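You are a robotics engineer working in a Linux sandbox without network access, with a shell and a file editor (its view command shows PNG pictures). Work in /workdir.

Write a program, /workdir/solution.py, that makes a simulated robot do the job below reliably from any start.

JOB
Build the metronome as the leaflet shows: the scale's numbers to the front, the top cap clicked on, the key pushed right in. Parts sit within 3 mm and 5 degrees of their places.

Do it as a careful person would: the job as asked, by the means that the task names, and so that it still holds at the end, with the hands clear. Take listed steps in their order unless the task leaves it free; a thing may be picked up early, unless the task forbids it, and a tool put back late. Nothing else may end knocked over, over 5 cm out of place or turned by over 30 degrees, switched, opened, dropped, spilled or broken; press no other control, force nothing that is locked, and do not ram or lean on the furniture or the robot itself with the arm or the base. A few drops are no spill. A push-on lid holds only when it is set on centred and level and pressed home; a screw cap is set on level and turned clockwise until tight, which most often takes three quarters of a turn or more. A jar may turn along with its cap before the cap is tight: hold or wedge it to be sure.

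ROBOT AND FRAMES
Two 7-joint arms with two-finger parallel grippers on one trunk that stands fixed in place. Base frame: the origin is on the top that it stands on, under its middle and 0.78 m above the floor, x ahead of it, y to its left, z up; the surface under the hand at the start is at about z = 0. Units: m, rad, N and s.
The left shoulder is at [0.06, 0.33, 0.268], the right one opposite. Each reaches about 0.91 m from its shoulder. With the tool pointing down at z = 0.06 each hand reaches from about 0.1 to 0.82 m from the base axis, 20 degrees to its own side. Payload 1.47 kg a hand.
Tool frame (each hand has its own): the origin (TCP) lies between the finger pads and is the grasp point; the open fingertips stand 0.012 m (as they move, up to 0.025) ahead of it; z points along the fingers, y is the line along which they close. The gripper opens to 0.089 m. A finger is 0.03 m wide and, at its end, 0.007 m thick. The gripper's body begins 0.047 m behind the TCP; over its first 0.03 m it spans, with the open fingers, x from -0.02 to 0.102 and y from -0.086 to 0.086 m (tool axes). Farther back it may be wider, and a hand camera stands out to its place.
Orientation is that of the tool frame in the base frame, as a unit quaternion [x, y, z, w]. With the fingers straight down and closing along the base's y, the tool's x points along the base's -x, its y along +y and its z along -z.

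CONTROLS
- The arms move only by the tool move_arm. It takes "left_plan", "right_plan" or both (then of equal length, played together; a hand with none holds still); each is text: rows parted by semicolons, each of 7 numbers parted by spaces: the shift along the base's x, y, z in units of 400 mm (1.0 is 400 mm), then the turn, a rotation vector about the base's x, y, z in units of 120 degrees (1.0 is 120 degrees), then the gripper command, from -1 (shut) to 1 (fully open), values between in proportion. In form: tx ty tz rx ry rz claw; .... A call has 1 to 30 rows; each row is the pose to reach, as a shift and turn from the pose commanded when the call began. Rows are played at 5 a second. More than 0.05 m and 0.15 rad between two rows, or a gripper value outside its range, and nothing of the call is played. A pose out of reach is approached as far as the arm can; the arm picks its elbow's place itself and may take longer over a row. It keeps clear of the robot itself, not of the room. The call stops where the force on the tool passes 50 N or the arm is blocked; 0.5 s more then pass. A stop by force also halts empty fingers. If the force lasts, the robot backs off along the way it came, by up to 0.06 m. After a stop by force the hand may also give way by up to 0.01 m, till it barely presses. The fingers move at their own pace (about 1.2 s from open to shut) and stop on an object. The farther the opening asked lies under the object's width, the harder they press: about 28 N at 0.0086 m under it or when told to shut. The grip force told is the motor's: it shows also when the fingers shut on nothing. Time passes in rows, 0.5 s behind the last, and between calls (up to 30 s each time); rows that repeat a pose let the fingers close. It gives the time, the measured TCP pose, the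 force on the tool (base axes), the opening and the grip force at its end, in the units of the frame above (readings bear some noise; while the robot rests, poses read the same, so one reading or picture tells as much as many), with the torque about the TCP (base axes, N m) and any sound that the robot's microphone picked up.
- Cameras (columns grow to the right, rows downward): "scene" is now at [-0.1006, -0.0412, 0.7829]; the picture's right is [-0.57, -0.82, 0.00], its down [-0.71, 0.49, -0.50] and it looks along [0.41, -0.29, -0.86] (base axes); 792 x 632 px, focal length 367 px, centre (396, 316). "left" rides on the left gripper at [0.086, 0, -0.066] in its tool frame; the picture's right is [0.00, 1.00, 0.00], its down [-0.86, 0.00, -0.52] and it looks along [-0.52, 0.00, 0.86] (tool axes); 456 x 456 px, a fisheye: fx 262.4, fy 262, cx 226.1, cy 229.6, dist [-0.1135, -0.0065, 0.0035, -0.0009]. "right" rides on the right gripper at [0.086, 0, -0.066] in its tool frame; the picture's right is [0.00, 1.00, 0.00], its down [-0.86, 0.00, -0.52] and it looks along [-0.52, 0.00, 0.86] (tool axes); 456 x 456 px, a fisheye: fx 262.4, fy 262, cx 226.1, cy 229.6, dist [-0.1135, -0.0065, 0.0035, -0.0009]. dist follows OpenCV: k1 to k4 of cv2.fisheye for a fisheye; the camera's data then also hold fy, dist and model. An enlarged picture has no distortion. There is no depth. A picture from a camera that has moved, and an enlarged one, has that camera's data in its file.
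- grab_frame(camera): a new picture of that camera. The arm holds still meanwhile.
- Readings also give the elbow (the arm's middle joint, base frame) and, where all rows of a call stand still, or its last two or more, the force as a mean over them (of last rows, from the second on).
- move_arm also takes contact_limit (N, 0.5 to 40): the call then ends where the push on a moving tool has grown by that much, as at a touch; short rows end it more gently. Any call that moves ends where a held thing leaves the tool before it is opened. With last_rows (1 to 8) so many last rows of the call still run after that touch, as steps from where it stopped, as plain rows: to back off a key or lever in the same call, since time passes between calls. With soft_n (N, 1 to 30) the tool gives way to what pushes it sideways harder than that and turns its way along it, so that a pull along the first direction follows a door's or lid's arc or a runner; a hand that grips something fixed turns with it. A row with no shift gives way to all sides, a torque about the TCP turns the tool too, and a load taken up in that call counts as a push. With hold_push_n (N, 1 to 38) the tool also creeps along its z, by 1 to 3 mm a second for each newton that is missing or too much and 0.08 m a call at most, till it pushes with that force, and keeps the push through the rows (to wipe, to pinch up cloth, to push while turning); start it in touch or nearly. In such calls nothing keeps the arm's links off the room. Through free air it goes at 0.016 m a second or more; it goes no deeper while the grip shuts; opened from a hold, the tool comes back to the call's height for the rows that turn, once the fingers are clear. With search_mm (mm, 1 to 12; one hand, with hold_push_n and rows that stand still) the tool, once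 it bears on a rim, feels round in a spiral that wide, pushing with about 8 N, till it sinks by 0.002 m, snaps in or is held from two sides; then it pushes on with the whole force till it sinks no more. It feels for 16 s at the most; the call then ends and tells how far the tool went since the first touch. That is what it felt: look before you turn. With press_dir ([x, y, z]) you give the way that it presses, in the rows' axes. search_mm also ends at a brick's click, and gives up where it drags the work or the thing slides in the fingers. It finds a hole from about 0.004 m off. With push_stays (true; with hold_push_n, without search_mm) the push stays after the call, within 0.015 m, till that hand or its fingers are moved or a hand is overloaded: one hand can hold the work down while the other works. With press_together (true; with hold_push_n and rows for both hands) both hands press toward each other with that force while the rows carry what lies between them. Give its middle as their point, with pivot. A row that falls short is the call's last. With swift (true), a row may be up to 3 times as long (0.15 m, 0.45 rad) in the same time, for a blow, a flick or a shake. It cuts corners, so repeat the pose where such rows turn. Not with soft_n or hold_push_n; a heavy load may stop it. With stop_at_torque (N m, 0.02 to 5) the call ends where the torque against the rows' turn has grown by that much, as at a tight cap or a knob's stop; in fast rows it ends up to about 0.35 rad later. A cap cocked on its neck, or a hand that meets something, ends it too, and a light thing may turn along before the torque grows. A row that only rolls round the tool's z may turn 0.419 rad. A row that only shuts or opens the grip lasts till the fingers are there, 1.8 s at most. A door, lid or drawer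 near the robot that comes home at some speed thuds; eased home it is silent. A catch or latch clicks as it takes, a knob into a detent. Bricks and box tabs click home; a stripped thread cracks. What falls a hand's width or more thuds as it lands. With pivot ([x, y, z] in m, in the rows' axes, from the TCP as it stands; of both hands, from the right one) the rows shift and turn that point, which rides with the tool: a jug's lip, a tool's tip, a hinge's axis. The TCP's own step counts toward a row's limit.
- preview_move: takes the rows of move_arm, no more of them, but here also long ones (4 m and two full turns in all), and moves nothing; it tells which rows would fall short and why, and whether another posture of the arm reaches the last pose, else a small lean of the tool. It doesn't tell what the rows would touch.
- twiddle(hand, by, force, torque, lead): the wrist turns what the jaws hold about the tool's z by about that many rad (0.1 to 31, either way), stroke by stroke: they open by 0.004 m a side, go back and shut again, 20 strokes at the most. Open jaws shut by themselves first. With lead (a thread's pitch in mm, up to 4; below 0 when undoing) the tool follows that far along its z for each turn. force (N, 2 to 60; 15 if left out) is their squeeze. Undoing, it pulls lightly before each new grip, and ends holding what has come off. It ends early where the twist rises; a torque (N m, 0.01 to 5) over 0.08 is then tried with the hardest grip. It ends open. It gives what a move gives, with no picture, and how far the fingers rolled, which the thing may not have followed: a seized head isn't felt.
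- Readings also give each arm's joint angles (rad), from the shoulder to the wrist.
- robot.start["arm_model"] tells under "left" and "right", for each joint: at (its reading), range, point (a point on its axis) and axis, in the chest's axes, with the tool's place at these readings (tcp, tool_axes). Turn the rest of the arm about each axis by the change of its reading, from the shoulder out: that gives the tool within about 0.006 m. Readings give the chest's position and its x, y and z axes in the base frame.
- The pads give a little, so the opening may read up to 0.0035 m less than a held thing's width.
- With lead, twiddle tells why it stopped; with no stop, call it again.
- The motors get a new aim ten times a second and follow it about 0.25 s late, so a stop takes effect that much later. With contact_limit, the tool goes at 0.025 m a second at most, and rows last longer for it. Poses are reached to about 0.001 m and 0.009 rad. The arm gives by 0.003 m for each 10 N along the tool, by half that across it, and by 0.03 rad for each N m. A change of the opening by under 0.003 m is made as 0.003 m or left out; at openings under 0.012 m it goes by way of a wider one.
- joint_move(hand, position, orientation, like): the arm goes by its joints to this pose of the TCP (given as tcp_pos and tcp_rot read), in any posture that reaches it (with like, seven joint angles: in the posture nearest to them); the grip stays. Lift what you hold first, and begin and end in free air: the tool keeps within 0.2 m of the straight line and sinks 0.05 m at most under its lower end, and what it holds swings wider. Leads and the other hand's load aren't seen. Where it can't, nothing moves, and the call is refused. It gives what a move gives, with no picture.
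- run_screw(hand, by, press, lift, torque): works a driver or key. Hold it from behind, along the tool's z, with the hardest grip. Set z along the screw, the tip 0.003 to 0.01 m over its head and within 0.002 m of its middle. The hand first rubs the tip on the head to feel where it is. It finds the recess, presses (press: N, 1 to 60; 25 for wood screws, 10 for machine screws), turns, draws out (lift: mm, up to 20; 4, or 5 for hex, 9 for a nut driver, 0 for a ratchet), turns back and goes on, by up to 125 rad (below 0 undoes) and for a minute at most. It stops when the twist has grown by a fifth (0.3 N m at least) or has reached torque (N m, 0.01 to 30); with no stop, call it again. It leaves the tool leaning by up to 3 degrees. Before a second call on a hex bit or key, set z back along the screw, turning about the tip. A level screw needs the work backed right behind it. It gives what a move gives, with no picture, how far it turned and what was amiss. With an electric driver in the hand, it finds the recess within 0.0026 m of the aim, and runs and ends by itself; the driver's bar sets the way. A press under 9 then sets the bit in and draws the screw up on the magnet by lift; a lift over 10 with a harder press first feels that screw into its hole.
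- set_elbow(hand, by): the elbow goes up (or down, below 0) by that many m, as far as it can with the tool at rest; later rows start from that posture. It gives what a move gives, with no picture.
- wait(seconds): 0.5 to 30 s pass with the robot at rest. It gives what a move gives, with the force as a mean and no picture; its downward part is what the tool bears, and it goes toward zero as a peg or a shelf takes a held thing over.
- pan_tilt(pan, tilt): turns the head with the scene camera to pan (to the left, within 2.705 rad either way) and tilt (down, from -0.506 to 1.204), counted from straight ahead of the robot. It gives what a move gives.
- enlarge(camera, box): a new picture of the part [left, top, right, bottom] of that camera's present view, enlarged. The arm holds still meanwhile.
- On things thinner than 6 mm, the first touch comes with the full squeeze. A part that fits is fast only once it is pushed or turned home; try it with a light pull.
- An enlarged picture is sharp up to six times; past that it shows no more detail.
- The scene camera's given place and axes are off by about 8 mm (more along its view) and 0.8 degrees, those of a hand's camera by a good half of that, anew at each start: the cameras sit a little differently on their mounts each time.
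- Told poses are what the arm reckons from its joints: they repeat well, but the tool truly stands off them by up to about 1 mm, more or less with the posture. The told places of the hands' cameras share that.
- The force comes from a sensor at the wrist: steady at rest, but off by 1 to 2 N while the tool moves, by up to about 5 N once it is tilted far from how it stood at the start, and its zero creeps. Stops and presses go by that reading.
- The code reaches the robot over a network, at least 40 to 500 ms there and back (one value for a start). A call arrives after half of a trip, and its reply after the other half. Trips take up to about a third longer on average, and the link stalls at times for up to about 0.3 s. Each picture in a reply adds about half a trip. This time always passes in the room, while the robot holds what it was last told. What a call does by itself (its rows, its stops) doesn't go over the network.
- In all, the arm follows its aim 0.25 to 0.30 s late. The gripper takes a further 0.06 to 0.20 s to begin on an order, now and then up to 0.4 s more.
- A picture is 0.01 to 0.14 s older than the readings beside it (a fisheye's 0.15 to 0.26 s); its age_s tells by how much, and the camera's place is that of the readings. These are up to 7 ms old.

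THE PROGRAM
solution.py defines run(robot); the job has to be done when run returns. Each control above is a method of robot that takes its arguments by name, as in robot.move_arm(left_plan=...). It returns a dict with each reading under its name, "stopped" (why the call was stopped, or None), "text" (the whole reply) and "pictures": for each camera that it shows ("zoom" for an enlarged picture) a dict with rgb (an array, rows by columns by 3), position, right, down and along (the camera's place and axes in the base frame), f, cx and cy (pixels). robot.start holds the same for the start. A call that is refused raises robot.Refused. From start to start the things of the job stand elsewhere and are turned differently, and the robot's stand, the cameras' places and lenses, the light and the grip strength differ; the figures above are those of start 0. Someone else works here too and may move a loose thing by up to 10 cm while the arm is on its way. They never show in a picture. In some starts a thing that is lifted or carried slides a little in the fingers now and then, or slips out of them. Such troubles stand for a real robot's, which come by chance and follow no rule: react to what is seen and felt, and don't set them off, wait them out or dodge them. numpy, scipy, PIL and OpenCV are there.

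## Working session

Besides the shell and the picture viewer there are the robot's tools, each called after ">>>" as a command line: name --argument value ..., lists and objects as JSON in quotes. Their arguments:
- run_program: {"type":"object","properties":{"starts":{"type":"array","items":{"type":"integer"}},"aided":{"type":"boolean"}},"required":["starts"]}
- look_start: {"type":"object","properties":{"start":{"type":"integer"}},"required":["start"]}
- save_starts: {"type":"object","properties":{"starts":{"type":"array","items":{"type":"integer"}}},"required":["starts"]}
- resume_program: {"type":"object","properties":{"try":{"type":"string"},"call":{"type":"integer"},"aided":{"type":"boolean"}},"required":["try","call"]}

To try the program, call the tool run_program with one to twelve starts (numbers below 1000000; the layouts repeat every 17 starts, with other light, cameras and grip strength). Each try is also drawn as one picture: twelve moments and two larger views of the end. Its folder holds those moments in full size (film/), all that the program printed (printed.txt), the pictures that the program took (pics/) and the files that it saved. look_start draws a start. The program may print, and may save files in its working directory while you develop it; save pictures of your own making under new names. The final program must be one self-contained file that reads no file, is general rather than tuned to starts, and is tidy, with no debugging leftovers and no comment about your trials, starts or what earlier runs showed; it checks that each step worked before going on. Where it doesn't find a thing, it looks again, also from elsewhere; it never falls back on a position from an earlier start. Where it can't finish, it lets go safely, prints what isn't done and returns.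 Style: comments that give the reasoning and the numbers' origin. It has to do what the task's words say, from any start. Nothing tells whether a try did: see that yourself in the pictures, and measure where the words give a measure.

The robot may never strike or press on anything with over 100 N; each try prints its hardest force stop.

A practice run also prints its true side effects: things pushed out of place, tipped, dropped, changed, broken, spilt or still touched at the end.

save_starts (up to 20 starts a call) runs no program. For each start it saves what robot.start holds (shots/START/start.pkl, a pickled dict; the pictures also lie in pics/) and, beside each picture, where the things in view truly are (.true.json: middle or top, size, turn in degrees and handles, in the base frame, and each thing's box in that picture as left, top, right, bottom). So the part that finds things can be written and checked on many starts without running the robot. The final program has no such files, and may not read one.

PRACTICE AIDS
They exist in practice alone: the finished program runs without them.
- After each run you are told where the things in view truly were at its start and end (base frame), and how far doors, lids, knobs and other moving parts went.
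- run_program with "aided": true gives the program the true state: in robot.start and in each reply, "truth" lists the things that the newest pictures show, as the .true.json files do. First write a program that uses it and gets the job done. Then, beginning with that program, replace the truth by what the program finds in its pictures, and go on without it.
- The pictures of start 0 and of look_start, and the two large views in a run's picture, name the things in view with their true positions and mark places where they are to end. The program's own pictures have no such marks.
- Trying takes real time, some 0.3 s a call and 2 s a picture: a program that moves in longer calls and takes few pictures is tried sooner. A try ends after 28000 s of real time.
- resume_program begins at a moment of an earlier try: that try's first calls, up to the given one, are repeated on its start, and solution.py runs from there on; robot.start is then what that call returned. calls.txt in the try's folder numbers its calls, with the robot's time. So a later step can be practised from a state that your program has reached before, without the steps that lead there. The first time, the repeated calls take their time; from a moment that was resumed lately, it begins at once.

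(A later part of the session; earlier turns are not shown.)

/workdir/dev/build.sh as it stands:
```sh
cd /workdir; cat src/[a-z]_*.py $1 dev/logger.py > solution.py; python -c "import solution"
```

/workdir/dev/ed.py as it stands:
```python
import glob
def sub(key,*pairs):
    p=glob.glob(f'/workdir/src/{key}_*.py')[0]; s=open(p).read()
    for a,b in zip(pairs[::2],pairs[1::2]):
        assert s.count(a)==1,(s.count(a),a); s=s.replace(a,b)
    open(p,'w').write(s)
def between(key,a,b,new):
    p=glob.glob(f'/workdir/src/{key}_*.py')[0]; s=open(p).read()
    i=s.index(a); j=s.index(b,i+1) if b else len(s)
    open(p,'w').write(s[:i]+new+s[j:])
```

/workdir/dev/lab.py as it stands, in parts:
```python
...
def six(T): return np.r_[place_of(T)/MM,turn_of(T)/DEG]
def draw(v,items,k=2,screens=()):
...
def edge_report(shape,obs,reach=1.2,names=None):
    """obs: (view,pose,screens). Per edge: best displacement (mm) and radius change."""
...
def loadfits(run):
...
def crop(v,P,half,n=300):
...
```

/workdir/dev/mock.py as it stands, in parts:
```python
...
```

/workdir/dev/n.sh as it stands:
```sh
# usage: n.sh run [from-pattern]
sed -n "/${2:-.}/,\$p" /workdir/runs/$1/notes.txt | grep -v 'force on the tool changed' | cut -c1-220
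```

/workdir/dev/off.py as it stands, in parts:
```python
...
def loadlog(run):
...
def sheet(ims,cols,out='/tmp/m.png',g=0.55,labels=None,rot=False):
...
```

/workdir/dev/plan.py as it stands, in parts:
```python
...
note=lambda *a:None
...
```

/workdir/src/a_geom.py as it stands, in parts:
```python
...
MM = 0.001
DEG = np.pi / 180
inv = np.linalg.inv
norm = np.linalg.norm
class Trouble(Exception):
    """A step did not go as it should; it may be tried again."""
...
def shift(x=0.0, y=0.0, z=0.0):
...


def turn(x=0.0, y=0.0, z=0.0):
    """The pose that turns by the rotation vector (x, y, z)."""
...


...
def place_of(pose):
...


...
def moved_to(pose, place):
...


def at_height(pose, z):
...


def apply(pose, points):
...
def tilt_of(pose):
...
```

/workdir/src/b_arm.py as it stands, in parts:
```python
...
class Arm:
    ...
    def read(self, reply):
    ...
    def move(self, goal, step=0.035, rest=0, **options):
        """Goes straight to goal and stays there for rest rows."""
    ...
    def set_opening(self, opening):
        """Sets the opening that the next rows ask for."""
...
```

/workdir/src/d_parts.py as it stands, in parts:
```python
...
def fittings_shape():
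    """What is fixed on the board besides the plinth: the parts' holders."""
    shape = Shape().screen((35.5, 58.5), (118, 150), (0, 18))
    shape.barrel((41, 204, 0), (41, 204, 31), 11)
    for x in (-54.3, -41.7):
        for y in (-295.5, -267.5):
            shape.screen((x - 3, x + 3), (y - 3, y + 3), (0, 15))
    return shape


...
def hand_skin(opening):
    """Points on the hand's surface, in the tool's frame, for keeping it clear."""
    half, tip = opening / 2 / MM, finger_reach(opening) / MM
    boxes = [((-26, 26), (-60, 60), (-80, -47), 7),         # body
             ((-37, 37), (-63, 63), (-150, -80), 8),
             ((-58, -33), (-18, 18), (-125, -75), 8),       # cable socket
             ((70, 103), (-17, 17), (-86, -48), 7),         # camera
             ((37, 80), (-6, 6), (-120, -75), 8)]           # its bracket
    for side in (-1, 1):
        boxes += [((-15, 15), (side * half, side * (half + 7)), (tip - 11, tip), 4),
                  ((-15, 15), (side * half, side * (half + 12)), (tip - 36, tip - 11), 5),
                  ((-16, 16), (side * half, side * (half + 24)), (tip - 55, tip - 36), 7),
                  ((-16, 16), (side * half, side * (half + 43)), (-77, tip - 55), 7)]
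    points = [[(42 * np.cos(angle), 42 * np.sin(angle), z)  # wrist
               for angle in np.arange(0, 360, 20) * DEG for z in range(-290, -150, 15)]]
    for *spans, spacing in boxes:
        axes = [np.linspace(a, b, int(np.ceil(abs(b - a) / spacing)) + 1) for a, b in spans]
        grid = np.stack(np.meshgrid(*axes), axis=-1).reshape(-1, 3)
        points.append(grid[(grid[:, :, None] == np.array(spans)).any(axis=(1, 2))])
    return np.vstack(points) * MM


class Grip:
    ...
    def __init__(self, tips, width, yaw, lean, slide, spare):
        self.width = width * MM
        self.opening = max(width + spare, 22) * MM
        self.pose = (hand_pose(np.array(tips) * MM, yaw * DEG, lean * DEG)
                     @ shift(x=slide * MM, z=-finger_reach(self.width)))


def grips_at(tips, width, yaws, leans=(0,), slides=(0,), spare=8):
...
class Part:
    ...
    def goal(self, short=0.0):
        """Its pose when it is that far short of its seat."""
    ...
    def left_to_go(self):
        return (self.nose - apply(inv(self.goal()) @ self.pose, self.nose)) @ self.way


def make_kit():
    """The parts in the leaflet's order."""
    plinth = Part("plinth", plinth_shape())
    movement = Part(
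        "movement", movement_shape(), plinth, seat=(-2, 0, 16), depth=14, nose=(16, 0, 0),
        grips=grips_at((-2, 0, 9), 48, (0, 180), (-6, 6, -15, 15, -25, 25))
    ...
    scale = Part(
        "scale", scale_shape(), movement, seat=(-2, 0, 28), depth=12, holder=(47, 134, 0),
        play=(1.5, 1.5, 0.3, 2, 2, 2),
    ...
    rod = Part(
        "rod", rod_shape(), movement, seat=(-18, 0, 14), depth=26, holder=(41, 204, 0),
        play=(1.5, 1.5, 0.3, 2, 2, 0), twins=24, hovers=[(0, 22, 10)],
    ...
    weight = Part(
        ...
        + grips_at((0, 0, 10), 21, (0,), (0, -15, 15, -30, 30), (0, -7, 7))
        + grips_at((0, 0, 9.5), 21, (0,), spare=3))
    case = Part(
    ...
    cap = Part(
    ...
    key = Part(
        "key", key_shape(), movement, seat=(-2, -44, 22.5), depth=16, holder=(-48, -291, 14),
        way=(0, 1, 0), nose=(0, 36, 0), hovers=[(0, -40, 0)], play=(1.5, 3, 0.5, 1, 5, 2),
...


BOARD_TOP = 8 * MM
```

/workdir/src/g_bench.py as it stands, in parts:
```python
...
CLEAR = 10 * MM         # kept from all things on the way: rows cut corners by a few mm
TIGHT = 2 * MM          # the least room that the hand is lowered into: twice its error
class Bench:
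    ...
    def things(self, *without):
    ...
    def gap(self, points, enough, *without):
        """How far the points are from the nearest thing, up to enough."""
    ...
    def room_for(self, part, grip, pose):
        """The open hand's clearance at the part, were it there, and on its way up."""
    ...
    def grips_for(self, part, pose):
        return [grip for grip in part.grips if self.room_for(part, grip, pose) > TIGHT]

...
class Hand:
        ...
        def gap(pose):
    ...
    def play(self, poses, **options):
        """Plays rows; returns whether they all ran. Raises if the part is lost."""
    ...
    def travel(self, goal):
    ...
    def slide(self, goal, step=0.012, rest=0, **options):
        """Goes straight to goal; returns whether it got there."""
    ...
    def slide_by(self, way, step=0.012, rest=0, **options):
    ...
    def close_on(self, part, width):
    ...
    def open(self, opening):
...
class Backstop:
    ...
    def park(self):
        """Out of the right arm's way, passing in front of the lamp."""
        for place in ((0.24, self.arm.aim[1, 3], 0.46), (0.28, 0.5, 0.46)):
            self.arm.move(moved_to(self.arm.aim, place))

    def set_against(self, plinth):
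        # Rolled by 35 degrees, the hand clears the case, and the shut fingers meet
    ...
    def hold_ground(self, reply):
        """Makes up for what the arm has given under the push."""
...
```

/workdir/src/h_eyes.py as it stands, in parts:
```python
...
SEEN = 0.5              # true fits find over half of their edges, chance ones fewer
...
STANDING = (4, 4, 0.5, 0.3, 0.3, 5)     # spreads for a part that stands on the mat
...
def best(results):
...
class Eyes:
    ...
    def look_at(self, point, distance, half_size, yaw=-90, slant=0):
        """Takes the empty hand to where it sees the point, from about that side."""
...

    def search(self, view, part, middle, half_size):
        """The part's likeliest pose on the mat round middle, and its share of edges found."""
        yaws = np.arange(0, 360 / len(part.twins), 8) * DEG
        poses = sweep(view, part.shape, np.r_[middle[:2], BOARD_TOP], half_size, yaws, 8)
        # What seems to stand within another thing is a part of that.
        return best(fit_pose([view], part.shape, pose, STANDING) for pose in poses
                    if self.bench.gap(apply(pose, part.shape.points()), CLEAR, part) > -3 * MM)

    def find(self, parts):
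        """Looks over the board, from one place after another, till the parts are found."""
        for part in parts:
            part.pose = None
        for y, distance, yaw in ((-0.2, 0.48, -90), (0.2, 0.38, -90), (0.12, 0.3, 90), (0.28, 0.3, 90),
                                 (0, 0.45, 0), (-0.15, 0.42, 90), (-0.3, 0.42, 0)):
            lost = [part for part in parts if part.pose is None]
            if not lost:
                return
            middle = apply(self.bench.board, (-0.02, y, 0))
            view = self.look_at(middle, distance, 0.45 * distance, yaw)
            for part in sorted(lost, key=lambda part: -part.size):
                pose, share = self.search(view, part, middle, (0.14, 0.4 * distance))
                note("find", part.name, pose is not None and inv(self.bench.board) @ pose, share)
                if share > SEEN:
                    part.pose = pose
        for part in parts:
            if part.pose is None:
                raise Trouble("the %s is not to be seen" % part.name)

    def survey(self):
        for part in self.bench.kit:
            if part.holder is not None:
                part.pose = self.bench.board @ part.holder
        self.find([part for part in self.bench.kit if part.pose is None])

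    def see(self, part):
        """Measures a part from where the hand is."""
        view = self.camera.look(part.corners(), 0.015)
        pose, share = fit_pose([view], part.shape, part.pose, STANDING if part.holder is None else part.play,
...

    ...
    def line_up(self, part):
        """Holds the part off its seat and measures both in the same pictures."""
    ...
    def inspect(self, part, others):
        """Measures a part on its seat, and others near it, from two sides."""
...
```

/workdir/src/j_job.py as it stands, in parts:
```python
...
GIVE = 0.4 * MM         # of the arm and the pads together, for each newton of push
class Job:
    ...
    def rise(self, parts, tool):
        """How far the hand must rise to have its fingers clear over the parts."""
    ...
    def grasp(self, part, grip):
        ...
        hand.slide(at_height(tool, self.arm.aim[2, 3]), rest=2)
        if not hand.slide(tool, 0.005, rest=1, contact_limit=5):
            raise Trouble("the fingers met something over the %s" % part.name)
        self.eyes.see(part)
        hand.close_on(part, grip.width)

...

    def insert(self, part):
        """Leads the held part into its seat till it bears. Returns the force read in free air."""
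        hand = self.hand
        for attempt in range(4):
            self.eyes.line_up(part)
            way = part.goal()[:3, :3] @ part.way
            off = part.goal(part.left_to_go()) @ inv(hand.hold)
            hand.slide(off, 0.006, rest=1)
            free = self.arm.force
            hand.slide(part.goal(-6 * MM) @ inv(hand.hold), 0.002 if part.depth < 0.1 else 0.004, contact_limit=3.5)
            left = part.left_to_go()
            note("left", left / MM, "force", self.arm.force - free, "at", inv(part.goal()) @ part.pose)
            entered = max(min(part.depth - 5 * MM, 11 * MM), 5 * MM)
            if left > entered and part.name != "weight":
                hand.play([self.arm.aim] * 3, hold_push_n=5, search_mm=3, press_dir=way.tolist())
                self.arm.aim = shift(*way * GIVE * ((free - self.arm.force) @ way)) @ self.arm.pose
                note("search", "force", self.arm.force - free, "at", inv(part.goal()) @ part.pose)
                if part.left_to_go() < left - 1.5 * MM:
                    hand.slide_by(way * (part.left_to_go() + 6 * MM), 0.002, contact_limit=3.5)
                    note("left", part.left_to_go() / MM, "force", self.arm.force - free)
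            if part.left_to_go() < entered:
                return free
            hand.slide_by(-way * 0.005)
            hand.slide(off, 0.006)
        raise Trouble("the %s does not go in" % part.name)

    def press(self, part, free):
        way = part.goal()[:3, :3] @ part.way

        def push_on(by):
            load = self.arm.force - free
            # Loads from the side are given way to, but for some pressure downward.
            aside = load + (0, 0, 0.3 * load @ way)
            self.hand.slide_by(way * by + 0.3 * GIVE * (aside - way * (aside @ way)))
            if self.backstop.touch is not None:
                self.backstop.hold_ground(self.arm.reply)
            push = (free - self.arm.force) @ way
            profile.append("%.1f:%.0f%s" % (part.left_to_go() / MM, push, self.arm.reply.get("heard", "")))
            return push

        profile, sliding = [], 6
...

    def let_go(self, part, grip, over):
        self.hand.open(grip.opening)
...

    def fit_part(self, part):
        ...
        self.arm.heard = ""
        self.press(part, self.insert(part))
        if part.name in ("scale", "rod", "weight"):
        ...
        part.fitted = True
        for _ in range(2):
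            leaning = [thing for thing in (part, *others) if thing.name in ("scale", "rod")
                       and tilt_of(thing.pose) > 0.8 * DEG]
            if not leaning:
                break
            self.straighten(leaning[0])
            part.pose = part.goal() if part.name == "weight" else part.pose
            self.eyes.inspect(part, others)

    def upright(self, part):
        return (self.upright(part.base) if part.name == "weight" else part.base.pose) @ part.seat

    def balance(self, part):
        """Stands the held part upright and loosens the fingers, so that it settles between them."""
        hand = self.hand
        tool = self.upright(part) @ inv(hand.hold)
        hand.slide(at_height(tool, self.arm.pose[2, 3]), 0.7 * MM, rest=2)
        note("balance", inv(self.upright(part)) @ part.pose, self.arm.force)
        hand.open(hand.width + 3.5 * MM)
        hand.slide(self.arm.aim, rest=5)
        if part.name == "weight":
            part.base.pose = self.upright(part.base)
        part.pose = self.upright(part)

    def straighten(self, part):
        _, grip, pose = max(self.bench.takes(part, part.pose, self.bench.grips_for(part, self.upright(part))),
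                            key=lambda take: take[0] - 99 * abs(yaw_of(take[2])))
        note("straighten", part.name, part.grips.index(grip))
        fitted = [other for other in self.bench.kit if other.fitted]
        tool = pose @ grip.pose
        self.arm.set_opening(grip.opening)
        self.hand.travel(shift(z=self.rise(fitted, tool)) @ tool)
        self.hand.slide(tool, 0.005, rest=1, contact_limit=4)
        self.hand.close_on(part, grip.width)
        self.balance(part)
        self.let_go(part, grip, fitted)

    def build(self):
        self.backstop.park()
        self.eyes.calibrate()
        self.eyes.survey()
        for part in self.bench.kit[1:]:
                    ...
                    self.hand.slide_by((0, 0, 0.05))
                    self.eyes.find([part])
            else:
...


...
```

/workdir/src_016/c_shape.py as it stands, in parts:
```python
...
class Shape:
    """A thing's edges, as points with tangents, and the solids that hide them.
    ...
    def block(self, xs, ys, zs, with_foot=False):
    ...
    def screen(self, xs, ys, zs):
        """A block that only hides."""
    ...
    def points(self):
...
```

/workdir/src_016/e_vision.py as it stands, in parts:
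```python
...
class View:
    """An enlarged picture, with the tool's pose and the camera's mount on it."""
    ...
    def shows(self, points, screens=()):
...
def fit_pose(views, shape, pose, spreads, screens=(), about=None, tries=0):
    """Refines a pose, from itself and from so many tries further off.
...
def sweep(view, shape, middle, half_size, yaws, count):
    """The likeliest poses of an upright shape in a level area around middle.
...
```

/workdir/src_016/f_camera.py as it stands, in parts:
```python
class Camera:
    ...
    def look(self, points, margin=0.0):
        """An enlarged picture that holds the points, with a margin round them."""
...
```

View /workdir/runs/019_start2/film.png

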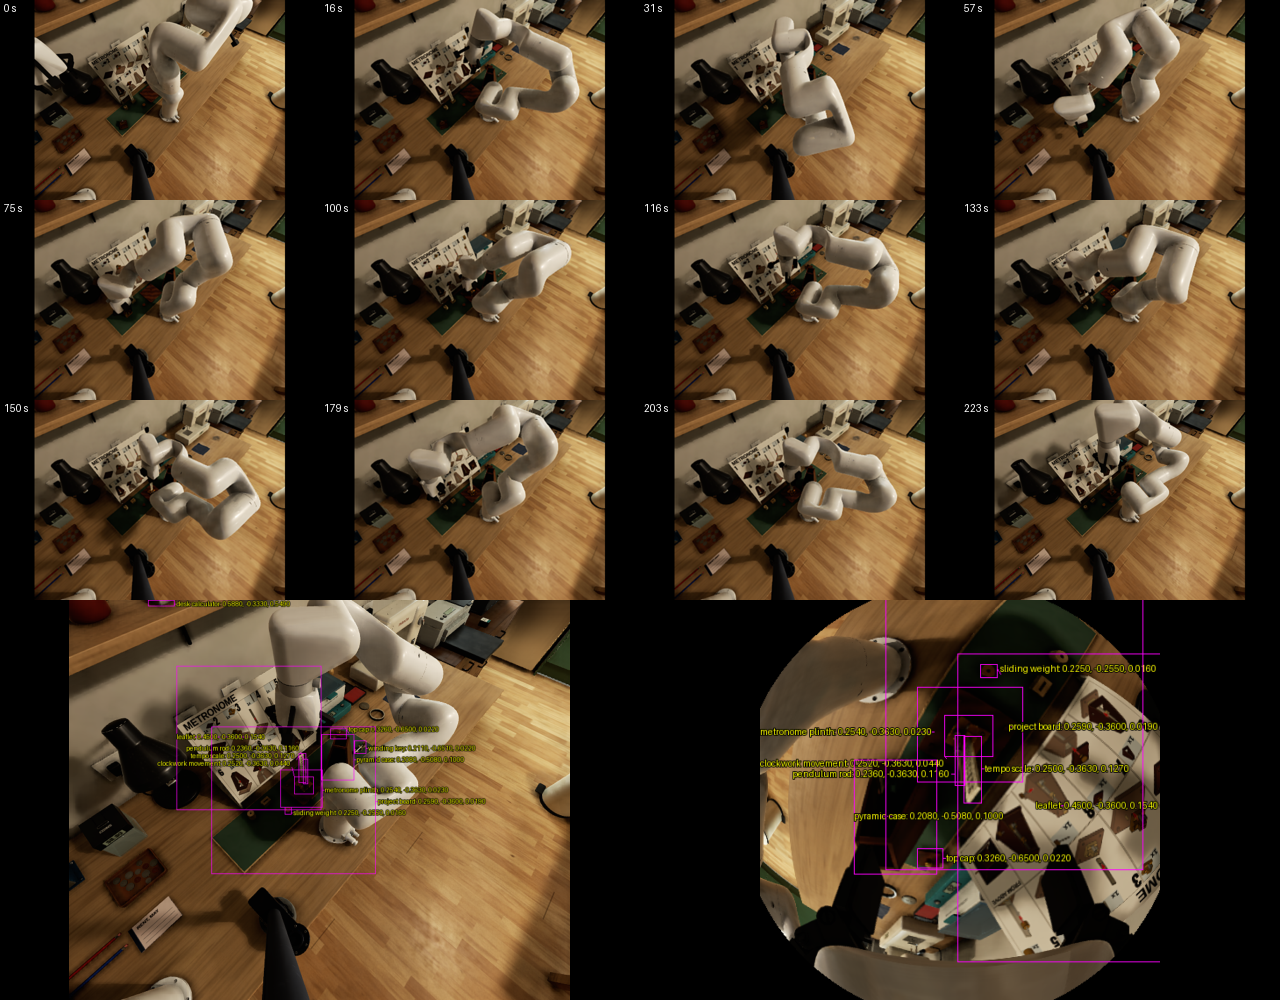

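```bash
cd /workdir && python - <<'E'
import pickle,numpy as np,glob,json
T={}
for s in range(17):
    for f in glob.glob(f'/workdir/shots/{s}/pics/*.true.json'):
        for t in json.load(open(f))['things']:
            if 'bins' in t['name'] or 'cabinet' in t['name']: print(s,t['name'],t['centre'],t.get('size'))
for r in sorted(glob.glob('runs/*/log.pkl')):
    try: L=pickle.load(open(r,'rb'))
    except Exception as e: continue
    S={}
    for c in L:
        for t in c[2].get('truth',[]):
            if 'bins' in t['name'] or 'cabinet' in t['name']: S[t['name']]=(t['centre'],t.get('size'))
    if S: print(r,S)
E
ls runs/002_start1/pics runs/003_start0/pics | head -40; grep -il bins -r runs/*/printed.txt
```

```text
runs/002_start1/pics:
000_left.json
000_left.png
000_right.json
000_right.png
000_scene.json
000_scene.png

runs/003_start0/pics:
000_left.json
000_left.png
000_right.json
000_right.png
000_scene.json
000_scene.png
001_zoom.json
001_zoom.png
002_zoom.json
002_zoom.png
006_right.json
006_right.png
007_zoom.json
007_zoom.png
008_zoom.json
008_zoom.png
009_zoom.json
009_zoom.png
010_zoom.json
010_zoom.png
012_right.json
012_right.png
013_zoom.json
013_zoom.png
015_right.json
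015_right.png
016_zoom.json
016_zoom.png
019_right.json
019_right.png
020_zoom.json
```

```bash
cd /workdir && cat > dev/e8.py <<'E'

def run(robot):
    seen={}
    def dump(tag):
        for pan,tilt in ((1.1,0.8),(0.3,0.6),(-1.4,0.7)):
            robot.pan_tilt(pan=pan,tilt=tilt)
            r=robot.grab_frame(camera="scene")
            for t in r.get("truth",[]):
                if t['name'] not in seen and 'button' not in t['name']:
                    seen[t['name']]=t
    dump('a')
    print(len(seen))
E
sh dev/build.sh dev/e8.py
```

```text
(no output)
```

>>> run_program --starts '[2]' --aided true

```text
start 2: the program ran to its end; ended at 7 s after 6 calls; force stops 0; side effects: none; picture: runs/020_start2/film.png
truly, at the start (base frame, m): clockwork movement middle [0.22, -0.066, 0.028], turned 63.0 degrees; tempo scale middle [0.309, -0.225, 0.083], turned -90.0 degrees; pendulum rod middle [0.302, -0.153, 0.086], turned -90.0 degrees; sliding weight middle [0.225, -0.255, 0.016], turned 172.0 degrees; pyramid case middle [0.208, -0.508, 0.1], turned -150.0 degrees; winding key middle [0.211, -0.651, 0.022], turned -90.0 degrees; top cap middle [0.326, -0.65, 0.022], turned -69.0 degrees; mug middle [0.588, -0.169, 0.588], turned -95.0 degrees; silver bangle middle [0.28, -0.87, 0.006], turned 0.0 degrees; bench lamp middle [0.501, -0.04, 0.228], turned -90.0 degrees; ultrasonic cleaner start button middle [0.407, -0.77, 0.048], slid to -0.0 (shut 0.0, open 0.003); desk calculator middle [0.588, -0.333, 0.549], turned 8.0 degrees; running medal middle [0.36, -0.88, 0.003], turned 0.0 degrees
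truly, at the end (base frame, m): clockwork movement middle [0.22, -0.066, 0.028], turned 63.0 degrees; tempo scale middle [0.309, -0.225, 0.083], turned -90.0 degrees; pendulum rod middle [0.302, -0.153, 0.086], turned -90.0 degrees; sliding weight middle [0.225, -0.255, 0.016], turned 172.0 degrees; pyramid case middle [0.208, -0.508, 0.1], turned -150.0 degrees; winding key middle [0.211, -0.651, 0.022], turned -90.0 degrees; top cap middle [0.326, -0.65, 0.022], turned -69.0 degrees; silver bangle middle [0.28, -0.87, 0.006], turned 0.0 degrees; bench lamp middle [0.501, -0.04, 0.228], turned -90.0 degrees; ultrasonic cleaner start button middle [0.407, -0.77, 0.048], slid to -0.0 (shut 0.0, open 0.003); running medal middle [0.36, -0.88, 0.003], turned 0.0 degrees
truly, parts that move: ultrasonic cleaner start button slides from 0 (shut) to 3 (open) mm: -0 at the start, -0 to -0 on the way, -0 at the end; desk calculator seven button slides from 0 (shut) to 3 (open) mm: -0 at the start, -0 to -0 on the way, -0 at the end; desk calculator eight button slides from 0 (shut) to 3 (open) mm: -0 at the start, -0 to -0 on the way, -0 at the end; desk calculator four button slides from 0 (shut) to 3 (open) mm: -0 at the start, -0 to -0 on the way, -0 at the end
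13
```

```bash
cd /workdir && ls runs/020_start2/pics; python - <<'E'
import cv2,glob,numpy as np
fs=sorted(glob.glob('runs/020_start2/pics/00[1-9]_scene.png'))
ims=[cv2.imread(f) for f in fs]
ims=[(255*(i/255.)**.7).astype(np.uint8) for i in ims]
cv2.imwrite('/tmp/m.png',np.hstack([ims[0],ims[2]]))
E
```

```text
000_left.json
000_left.png
000_right.json
000_right.png
000_scene.json
000_scene.png
002_scene.json
002_scene.png
004_scene.json
004_scene.png
006_scene.json
006_scene.png
```

View /tmp/m.png

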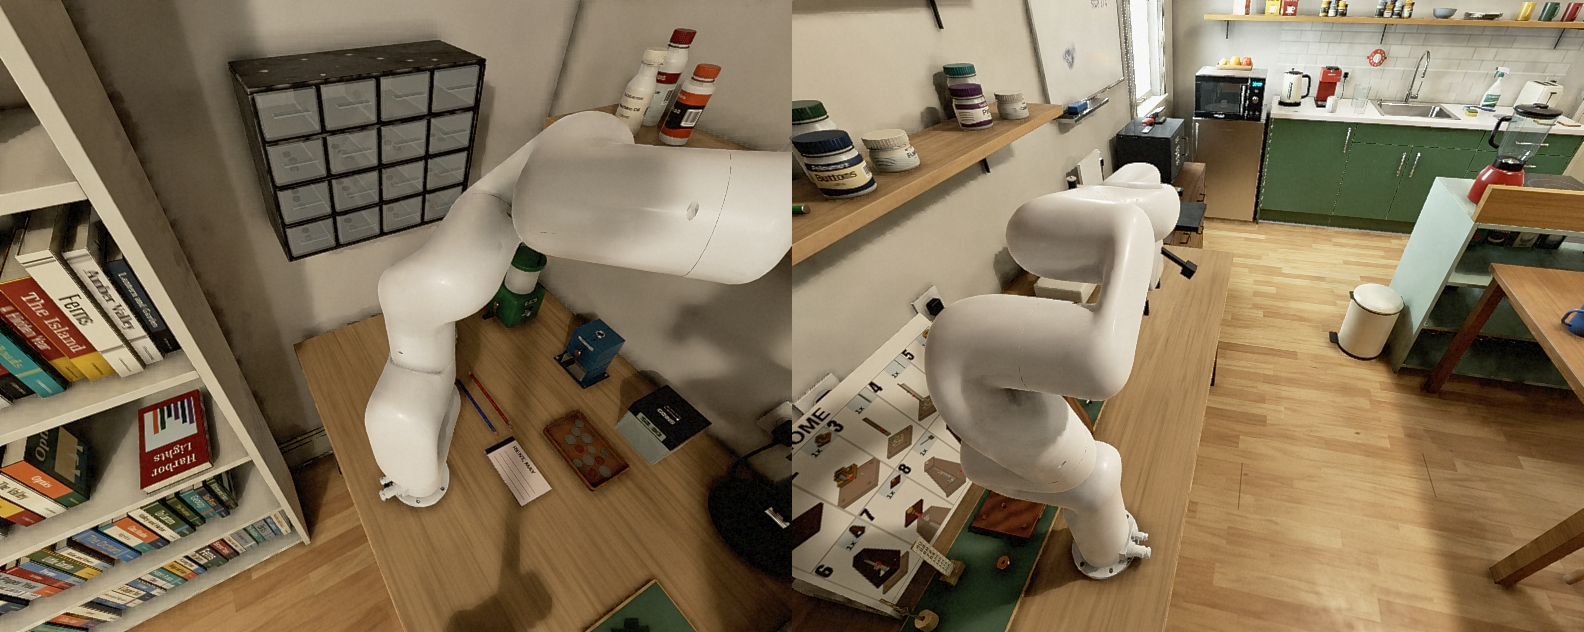

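```bash
cd /workdir && python - <<'E'
exec(open('dev/lab.py').read())
F=loadfits('019_start7'); B=shift(.2588,-.3101,.008)
V={v.call:v for f in F for v in f['views']}
print(sorted(V))
s=Shape().block((35.5,58.5),(118,150),(0,18),True)
ims=[]
for c in (46,49,52,125,134,146):
    v=V[c]; v2=View.__new__(View); v2.__dict__=dict(v.__dict__); v2.rgb=draw(v,[(s,B)],1)
    ims.append(crop(v2,apply(B,(.047,.125,.01)),.04,400))
sheet(ims,3,rot=True,g=.55)
L=loadlog('020_start2')
for c in L:
    for t in c[2].get('truth',[]):
        if t['name'] in('bins','bins drawer10','bins drawer1') or 'cabinet' in t['name']: print(t)
E
```

```text
[5, 8, 10, 12, 14, 16, 18, 20, 23, 26, 29, 31, 32, 41, 44, 46, 49, 52, 54, 55, 67, 70, 72, 75, 78, 80, 81, 94, 97, 107, 110, 120, 123, 125, 132, 134, 137, 144, 146, 149, 156, 158]
```

View /tmp/m.png

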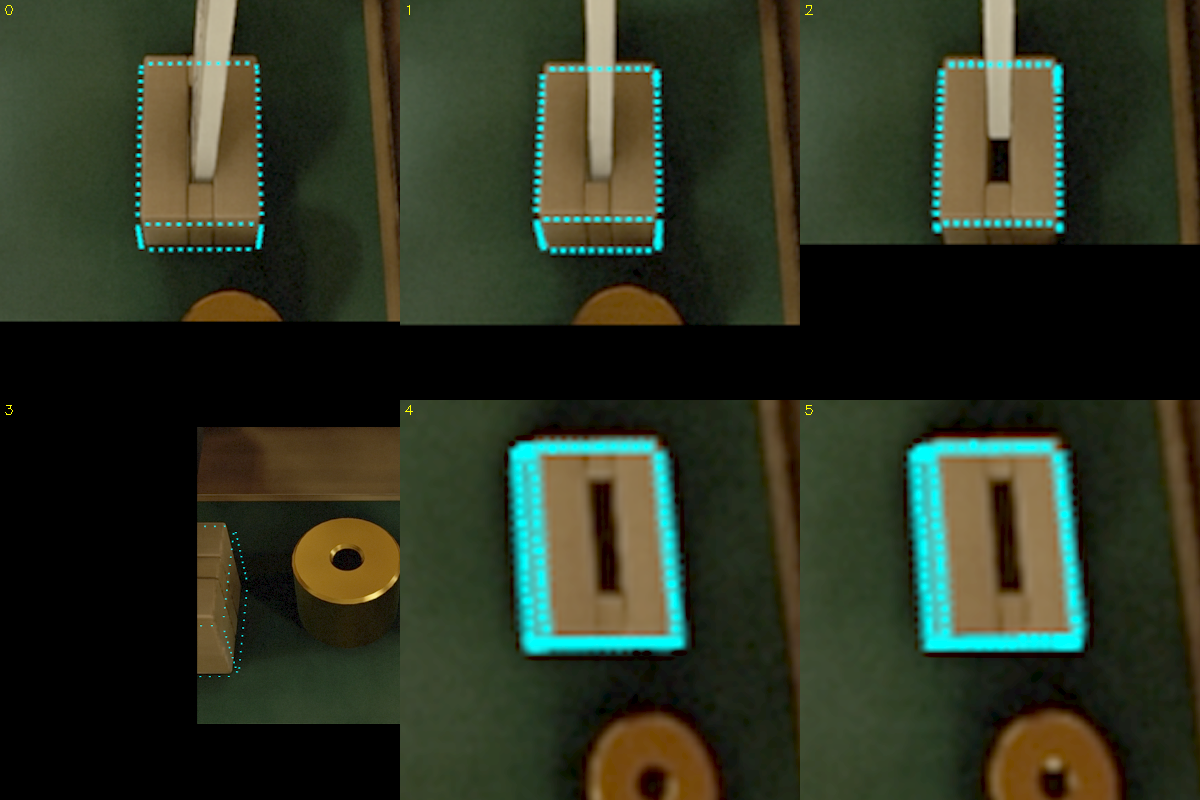

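```bash
cd /workdir && python - <<'E'
exec(open('dev/lab.py').read())
obs=[]
for run,B in (('019_start7',shift(.2588,-.3101,.008)),('019_start9',shift(.259,-.311,.008)@turn(z=-.1*DEG)),('019_start2',shift(.2599,-.3597,.008))):
    F=loadfits(run); V={v.call:v for f in F for v in f['views']}
    for c,v in V.items():
        if c>16 and v.shows(apply(B,[(.047,.135,.02)]))[0]: obs.append((v,B,()))
    for c in (18,20,134,132,70,72):
        if c in V:
            o=[]
            for p in make_kit():
                if p.holder is not None and V[c].shows(apply(B@p.holder,[p.middle]))[0]:
                    T,sh=fit_pose([V[c]],p.shape,B@p.holder,p.play,[(fittings_shape(),B)],tries=3); o.append((p.name,six(inv(B)@T).round(1).tolist(),round(sh,2)))
            print(run,c,o)
print(len(obs))
edge_report(Shape().block((35.5,58.5),(119,151),(0,19),True),obs,1.5)
E
```

```text
019_start7 18 [('key', [-48.9, -290.3, 14.0, 0.0, 1.9, -0.9], np.float64(0.6))]
019_start7 20 [('scale', [46.8, 134.6, -0.0, 0.5, -0.4, 0.4], np.float64(0.71)), ('rod', [41.7, 204.4, 0.0, -1.3, 0.7, 0.0], np.float64(0.6))]
019_start7 134 [('scale', [45.5, 133.4, -0.0, 2.8, -6.7, 0.0], np.float64(0.27)), ('rod', [41.0, 203.7, -0.0, 1.1, 0.0, 0.0], np.float64(0.12))]
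019_start7 132 [('key', [-49.2, -290.4, 14.0, 0.0, 2.0, -0.6], np.float64(0.62))]
019_start7 70 [('scale', [47.0, 134.1, 0.0, 0.3, 0.0, 0.0], np.float64(0.06)), ('key', [-47.2, -290.9, 14.0, -0.0, -0.9, 0.6], np.float64(0.11))]
019_start7 72 [('rod', [41.4, 204.6, -0.0, -1.7, 1.1, 0.0], np.float64(0.63))]
019_start9 18 [('key', [-49.0, -290.1, 14.0, -0.0, 2.1, -0.7], np.float64(0.68))]
019_start9 20 [('scale', [46.9, 134.5, 0.0, -0.3, 1.7, 0.5], np.float64(0.65)), ('rod', [41.3, 204.7, 0.0, -1.5, 0.6, -0.0], np.float64(0.53))]
019_start9 70 [('key', [-48.6, -291.0, 14.0, -0.0, 2.1, -0.6], np.float64(0.65))]
019_start9 72 [('scale', [47.0, 134.4, 0.0, -0.2, 2.2, 0.6], np.float64(0.71)), ('rod', [40.9, 205.0, 0.0, -1.5, 0.8, -0.0], np.float64(0.58))]
019_start2 18 [('key', [-48.4, -290.7, 14.0, -0.0, 2.0, -0.7], np.float64(0.61))]
019_start2 20 [('scale', [46.8, 134.5, 0.0, 0.2, -0.4, 0.5], np.float64(0.64)), ('rod', [41.8, 204.6, 0.0, -1.7, 0.6, 0.0], np.float64(0.55))]
41
0 line [ 35.5 119.    9.5] z [0.48 0.31 0.   0.  ] n31 mad 0.74
1 line [ 58.5 119.    9.5] z [-0.45 -0.16  0.    0.  ] n35 mad 0.15
3 line [ 35.5 151.    9.5] z [ 0.61 -0.06 -0.    0.  ] n20 mad 0.37
4 line [ 35.5 135.    0. ] y [0.81 0.   0.47 0.  ] n37 mad 0.30
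5 line [ 47. 119.   0.] x [ 0.   -0.1   0.75  0.  ] n42 mad 0.37
6 line [ 58.5 135.    0. ] y [-0.32  0.   -0.01  0.  ] n12 mad 0.24
7 line [ 47. 151.   0.] x [-0.   -0.37  0.16  0.  ] n10 mad 0.30
8 line [ 35.5 135.   19. ] y [ 0.43 -0.    0.72  0.  ] n104 mad 0.41
9 line [ 47. 119.  19.] x [ 0.   -0.44  0.47  0.  ] n58 mad 0.27
10 line [ 58.5 135.   19. ] y [-0.23  0.    0.94  0.  ] n91 mad 0.25
11 line [ 47. 151.  19.] x [ 0.   -0.05  1.27  0.  ] n60 mad 0.32
```

```bash
cd /workdir && sh dev/n.sh 018_start3 "== case" | grep -v " see \| opening"; sh dev/n.sh 018_start1 "== case" | grep "left\|press\|search"
```

```text
129 == case 0 False
137 held case [-0.4 -0.6 -0.2 -0.0 -0.1 0.4] 0.80
140 held case [-0.4 -0.8 -0.3 -0.0 -0.2 0.5] 0.76
140 base plinth [0.5 0.2 -0.0 -0.0 0.0 0.2] 0.55
143 left 0.17 force [-0.2 0.0 1.5] at [1.4 0.0 0.2 0.1 -0.3 0.2]
148 press 0.1:4 0.2:6 0.1:10 0.2:4 0.2:2 force [0.7 0.0 1.5]
155 check plinth [-0.6 0.2 -0.0 -0.0 0.1 0.1] 0.60
155 check case [1.2 1.3 16.3 -0.0 0.1 -0.1] 0.66
155 loose case [1.7 1.2 0.8 0.2 -0.0 -0.2] 0.68
155 == cap 0 False
163 held cap [0.4 0.7 0.1 -0.2 -0.3 0.4] 0.75
166 held cap [0.2 0.6 0.4 -0.0 -0.3 0.3] 0.64
166 base case [0.7 0.1 0.0 -0.0 0.1 0.3] 0.79
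168 left 1.04 force [-0.2 0.3 1.3] at [0.1 -0.2 1.0 -0.0 0.2 0.1]
179 press 0.9:3 0.7:7 0.7:8 0.2:12 -0.7:13snap -1.2:15 -1.4:16 -1.5:20 -1.5:13 -1.5:4 -1.6:1 force [0.8 -0.4 0.9]
186 check case [-0.0 0.9 16.4 -0.1 0.2 0.0] 0.71
186 check cap [-12.5 1.7 197.6 -0.0 0.2 0.3] 0.57
186 loose cap [-0.3 0.6 0.6 0.3 0.3 0.1] 0.58
186 == key 0 False
194 held key [-0.2 -0.3 -0.0 0.2 -0.3 0.5] 0.63
198 backstop [-0.3 -11.6 8.6 0.2 0.1 -0.1] [-0.1 1.2 0.5]
201 held key [-0.1 -0.4 0.3 0.2 -0.0 0.0] 0.53
201 base plinth [0.6 -0.0 0.0 0.0 0.0 0.0] 0.69
203 left 13.92 force [0.5 1.3 0.4] at [-0.5 -13.9 0.1 0.3 -0.1 -0.2]
204 stop fell short
204 search force [-2.3 -5.1 -0.2] at [-1.5 -1.1 0.9 -1.6 -0.1 -0.2]
205 left -0.84 force [-0.6 0.8 -1.2]
222 press -1.0:3 -1.0:5 -1.5:7 -1.9:8 -2.9:9 -3.4:11 -3.4:12 -4.3:14 -5.2:15 -5.4:17 -6.0:18 -6.8:20 -7.2:21 -7.1:16 -6.2:10 -6.1:4 -6.0:2 force [-0.6 -2.4 0.3]
233 check plinth [-0.1 4.1 0.2 -0.1 0.1 0.0] 0.60
233 check key [-3.7 -39.7 38.9 -0.1 -0.3 1.4] 0.41
233 loose key [-0.9 6.6 0.2 2.9 -0.6 0.4] 0.53
163 left -0.00 force [0.2 0.5 1.1] at [0.2 0.6 -0.0 0.2 -0.0 -0.2]
167 press -0.1:3 -0.2:6 -0.1:11 -0.2:2 force [0.3 -0.5 1.5]
189 left 0.48 force [0.2 -0.1 1.2] at [0.1 0.0 0.5 -0.2 0.2 0.2]
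200 press 0.4:3 0.3:7 0.3:9 -0.8:11snap -0.8:14 -1.4:16 -1.9:18 -2.0:20 -2.0:13 -1.9:5 -1.7:1 force [1.8 -0.1 1.0]
225 left 9.59 force [0.0 0.7 -0.3] at [-0.3 -9.6 0.1 -0.0 -0.2 0.1]
249 press 8.9:1 8.8:3 8.0:5 7.3:5 5.2:6 4.5:6 2.8:6 2.1:6 0.3:6 -1.4:7 -2.4:8 -2.8:9 -3.2:11 -3.5:12 -4.2:14 -5.2:15 -5.7:17 -6.1:18 -6.4:19 -7.3:20 -7.0:16 -6.7:10 -6.8:4 -6.7:1 force [2.0 -1.4 -0.3]
```

```bash
cd /workdir && cp -r src src_019 && python - <<'E'
import sys; sys.path.insert(0,'dev')
from ed import *
sub('d','screen((35.5, 58.5), (118, 150), (0, 18))','screen((36, 58), (118.6, 150.6), (0, 20))',
 '(tip - 11, tip), 4)','(tip - 10, tip), 4)','(tip - 36, tip - 11), 5)','(tip - 36, tip - 10), 5)',
 '+ grips_at((0, 0, 9.5), 21, (0,), spare=3))','+ grips_at((0, 0, 12.3), 21, (0,), spare=3.5))',
 'holder=(47, 134, 0)','holder=(47, 134.5, 0)','holder=(41, 204, 0)','holder=(41.5, 204.6, 0)','holder=(-48, -291, 14)','holder=(-48.6, -290.6, 14)')
sub('g','''        for place in ((0.24, self.arm.aim[1, 3], 0.46), (0.28, 0.5, 0.46)):''','''        for place in ((0.24, self.arm.aim[1, 3], 0.46), (0.26, 0.3, 0.5)):''')
between('h','    def search(self','    def see(self','''    def search(self, view, part, middle, half_size):
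        """The part's likeliest pose round middle, and its share of edges found."""
        bench = self.bench
        if part.holder is not None:
            pose = bench.board @ part.holder
            if view.shows(apply(pose, part.shape.corners)).all():
                pose, share = fit_pose([view], part.shape, pose, part.play, bench.things(part), tries=3)
                if share > SEEN - 0.1:
                    return pose, 1.0
        yaws = np.arange(0, 360 / len(part.twins), 8) * DEG
        poses = sweep(view, part.shape, np.r_[middle[:2], BOARD_TOP], half_size, yaws, 8) if part.holder is None else []
        # What seems to stand within another thing is a part of that.
        return best(fit_pose([view], part.shape, pose, STANDING) for pose in poses
                    if bench.gap(apply(pose, part.shape.points()), CLEAR, part) > -3 * MM)

    def find(self, parts, near=-1.0):
        """Looks over the board, from one place after another, till the parts are found."""
        for part in parts:
            part.pose = None
        looks = sorted(((-0.2, 0.48, -90), (0.2, 0.38, -90)), key=lambda look: abs(look[0] - near))
        for y, distance, yaw in looks + [(0.25, 0.3, 90), (0.1, 0.3, 90), (-0.15, 0.42, 90),
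                                         (-0.3, 0.42, 0), (0, 0.45, 0)]:
            lost = [part for part in parts if part.pose is None]
            if not lost:
                return
            middle = apply(self.bench.board, (-0.02, y, 0))
            view = self.look_at(middle, distance, 0.45 * distance, yaw)
            for part in sorted(lost, key=lambda part: -part.size):
                pose, share = self.search(view, part, middle, (0.14, 0.4 * distance))
                note("find", part.name, pose is not None and inv(self.bench.board) @ pose, share) if share > 0.4 else None
                if share > SEEN:
                    part.pose = pose
        for part in parts:
            if part.pose is None:
                raise Trouble("the %s is not to be seen" % part.name)

''')
sub('j','''        if not hand.slide(tool, 0.005, rest=1, contact_limit=5):
''','''        hand.slide(tool, 0.005, rest=1, contact_limit=5)
        if norm(place_of(tool) - place_of(self.arm.pose)) > 2.5 * MM:
''','self.eyes.survey()','self.eyes.find(self.bench.kit[1:])',
'self.eyes.find([part])','self.eyes.find([part], (inv(self.bench.board) @ part.pose)[1, 3])')
between('j','    def insert(self','    def let_go(self','''    def insert(self, part):
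        """Leads the held part into its seat and presses it home."""
        hand = self.hand
        for attempt in range(4):
            self.eyes.line_up(part)
            way = part.goal()[:3, :3] @ part.way
            off = part.goal(part.left_to_go()) @ inv(hand.hold)
            hand.slide(off, 0.006, rest=1)
            free = self.arm.force
            hand.slide(part.goal(-6 * MM) @ inv(hand.hold), 0.002 if part.depth < 0.1 else 0.004, contact_limit=3.5)
            note("left", part.left_to_go() / MM, "force", self.arm.force - free, "at", inv(part.goal()) @ part.pose)
            if not part.entered() and part.name in ("scale", "rod", "key"):
                hand.play([self.arm.aim] * 3, hold_push_n=5, search_mm=3, press_dir=way.tolist())
                self.arm.aim = shift(*way * GIVE * ((free - self.arm.force) @ way)) @ self.arm.pose
                note("search", "force", self.arm.force - free, "at", inv(part.goal()) @ part.pose)
            if part.entered() or part.name in ("movement", "case"):
                self.press(part, free)
            if part.left_to_go() < 2 * MM:
                return
            hand.slide_by(-way * min(part.depth + 2 * MM - part.left_to_go(), 0.02), 0.004)
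            hand.slide(off, 0.006)
        raise Trouble("the %s does not go in" % part.name)

    def press(self, part, free):
        way = part.goal()[:3, :3] @ part.way

        def push_on(by):
            load = self.arm.force - free
            # Loads from the side are given way to, but for some pressure downward.
            aside = load + (0, 0, 0.3 * load @ way)
            self.hand.slide_by(way * by + 0.4 * GIVE * (aside - way * (aside @ way)))
            if self.backstop.touch is not None:
                self.backstop.hold_ground(self.arm.reply)
            push = (free - self.arm.force) @ way
            profile.append("%.1f:%.0f%s" % (part.left_to_go() / MM, push, self.arm.reply.get("heard", "")))
            return push

        profile, push, sliding, stalls = [], 0, 6, 0
        for _ in range(30):
            home = part.left_to_go() < 1.5 * MM
            if part.name == "cap":
                enough = 16 if "snap" in self.arm.heard else 37
            elif part.name == "key":
                sliding = sliding if home else max(push, 6)
                enough = min(sliding + 7, 37)
            else:
                enough = 5
            stalls += push > enough
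            if stalls > (0 if home else 4) and push > enough or part.left_to_go() < -8 * MM:
                break
            push = push_on(min(1.5 * MM, GIVE * (enough + 3 - push)))
        for _ in range(10):
            if push < 3:
                break
            push = push_on(-GIVE * min(push - 1, 10))
        note("press", *profile, "force", self.arm.force - free)

''')
between('j','''        for _ in range(2):
            leaning''','    def build(self','''        for _ in range(2):
            leaning = [thing for thing in (*others, part) if self.leans(thing)]
            if not leaning:
                break
            self.straighten(leaning[0])
            part.pose = part.goal() if part.name == "weight" else part.pose
            self.eyes.inspect(part, others)

    def leans(self, part):
        """Whether a part that has play in its seat stands further off than it should."""
        if part.name == "scale":
            return tilt_of(part.pose) > 1.0 * DEG
        if part.name == "rod":
            return part.pose[0, 2] > 0.2 * DEG and not self.bench["weight"].fitted
        if part.name == "weight":
            note("weight off", inv(part.base.goal() @ part.seat) @ part.pose)
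            return norm((part.base.goal() @ part.seat - part.pose)[:2, 3]) > 2.7 * MM
        return False

    def stance(self, part):
        """The pose in which a part with play in its seat is let go."""
        if part.name == "weight":
            return self.stance(part.base) @ part.seat
        return part.goal() @ turn(y=-0.9 * DEG if part.name == "rod" else 0)

    def balance(self, part):
        """Brings the held part into its stance and loosens the fingers, so that it settles between them."""
        hand = self.hand
        ease = 1.5 * MM if part.name == "weight" else 0
        height = self.arm.pose[2, 3] + ease
        hand.slide(at_height(self.arm.aim, height))
        hand.slide(at_height(self.stance(part) @ inv(hand.hold), height), 0.7 * MM, rest=2)
        note("balance", inv(self.stance(part)) @ part.pose, self.arm.force)
        hand.open(hand.width + 3.5 * MM)
        hand.slide(self.arm.aim, rest=5)
        if part.name == "weight":
            part.base.pose = self.stance(part.base)
        part.pose = self.stance(part)

    def straighten(self, part):
        if part.name != "scale":
            part.pose = part.goal() if part.name == "rod" else moved_to(self.stance(part), place_of(part.pose))
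        grips = [grip for grip in self.bench.grips_for(part, part.pose)
                 if grip in self.bench.grips_for(part, self.stance(part))]
        note("straighten", part.name, len(grips))
        if not grips:
            return
        grip, fitted = grips[0], [other for other in self.bench.kit if other.fitted]
        tool = part.pose @ grip.pose
        self.arm.set_opening(grip.opening)
        self.hand.travel(shift(z=self.rise(fitted, tool)) @ tool)
        self.hand.slide(tool, 0.005, rest=1, contact_limit=4)
        self.hand.close_on(part, grip.width)
        self.balance(part)
        self.let_go(part, grip, fitted)

''')
sub('j','self.press(part, self.insert(part))','self.insert(part)')
E
sh dev/build.sh; python dev/plan.py 7 0 | cut -c1-400
```

```text
7 22s mov:3(10)ac42/12 | sca:0(10)ac72/10 | rod:0(10)ac66/10 | wei:18(2)ac210/26c210/6 | cas:1(10)ac204/35 | cap:0(10)ac232/55 | key:0(8)ac53/10
0 23s mov:0(10)ac70/40 | sca:0(10)ac72/10 | rod:0(10)ac66/10 | wei:0(10)ac210/11c210/6 | cas:0(10)ac204/20 | cap:0(10)ac232/55 | key:0(8)ac53/10
```

```bash
cd /workdir && python - <<'E'
import sys; sys.path.insert(0,'dev')
from ed import *
sub('d','''        self.opening = max(width + spare, 22) * MM
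''','''        self.opening = max(width + spare, 22) * MM
        self.makeshift = spare < 8          # only for getting a part out of a tight spot
''','''        return (self.nose - apply(inv(self.goal()) @ self.pose, self.nose)) @ self.way
''','''        return (self.nose - apply(inv(self.goal()) @ self.pose, self.nose)) @ self.way

    def entered(self):
        """Whether it is clearly past the mouth, or as good as on a shallow seat."""
        return self.left_to_go() < np.clip(self.depth - 5 * MM, 2.5 * MM, 11 * MM)
''')
sub('g','''        return [grip for grip in part.grips if self.room_for(part, grip, pose) > TIGHT]''','''        return [grip for grip in part.grips if not grip.makeshift and self.room_for(part, grip, pose) > TIGHT]''',
'''            self.arm.move(moved_to(self.arm.aim, place))
''','''            self.arm.move(moved_to(self.arm.aim, place))
        note("elbow", np.array(self.arm.reply["left_elbow"]) / MM)
''')
E
sh dev/build.sh; python dev/plan.py 7 | cut -c1-400
```

```text
7 29s mov:3(10)ac42/12 | sca:0(10)ac72/10 | rod:0(10)ac66/10 | wei:18(2)aR0(6)ac209/10c209/6 | cas:1(10)ac204/35 | cap:0(10)ac232/55 | key:0(8)ac53/10
```

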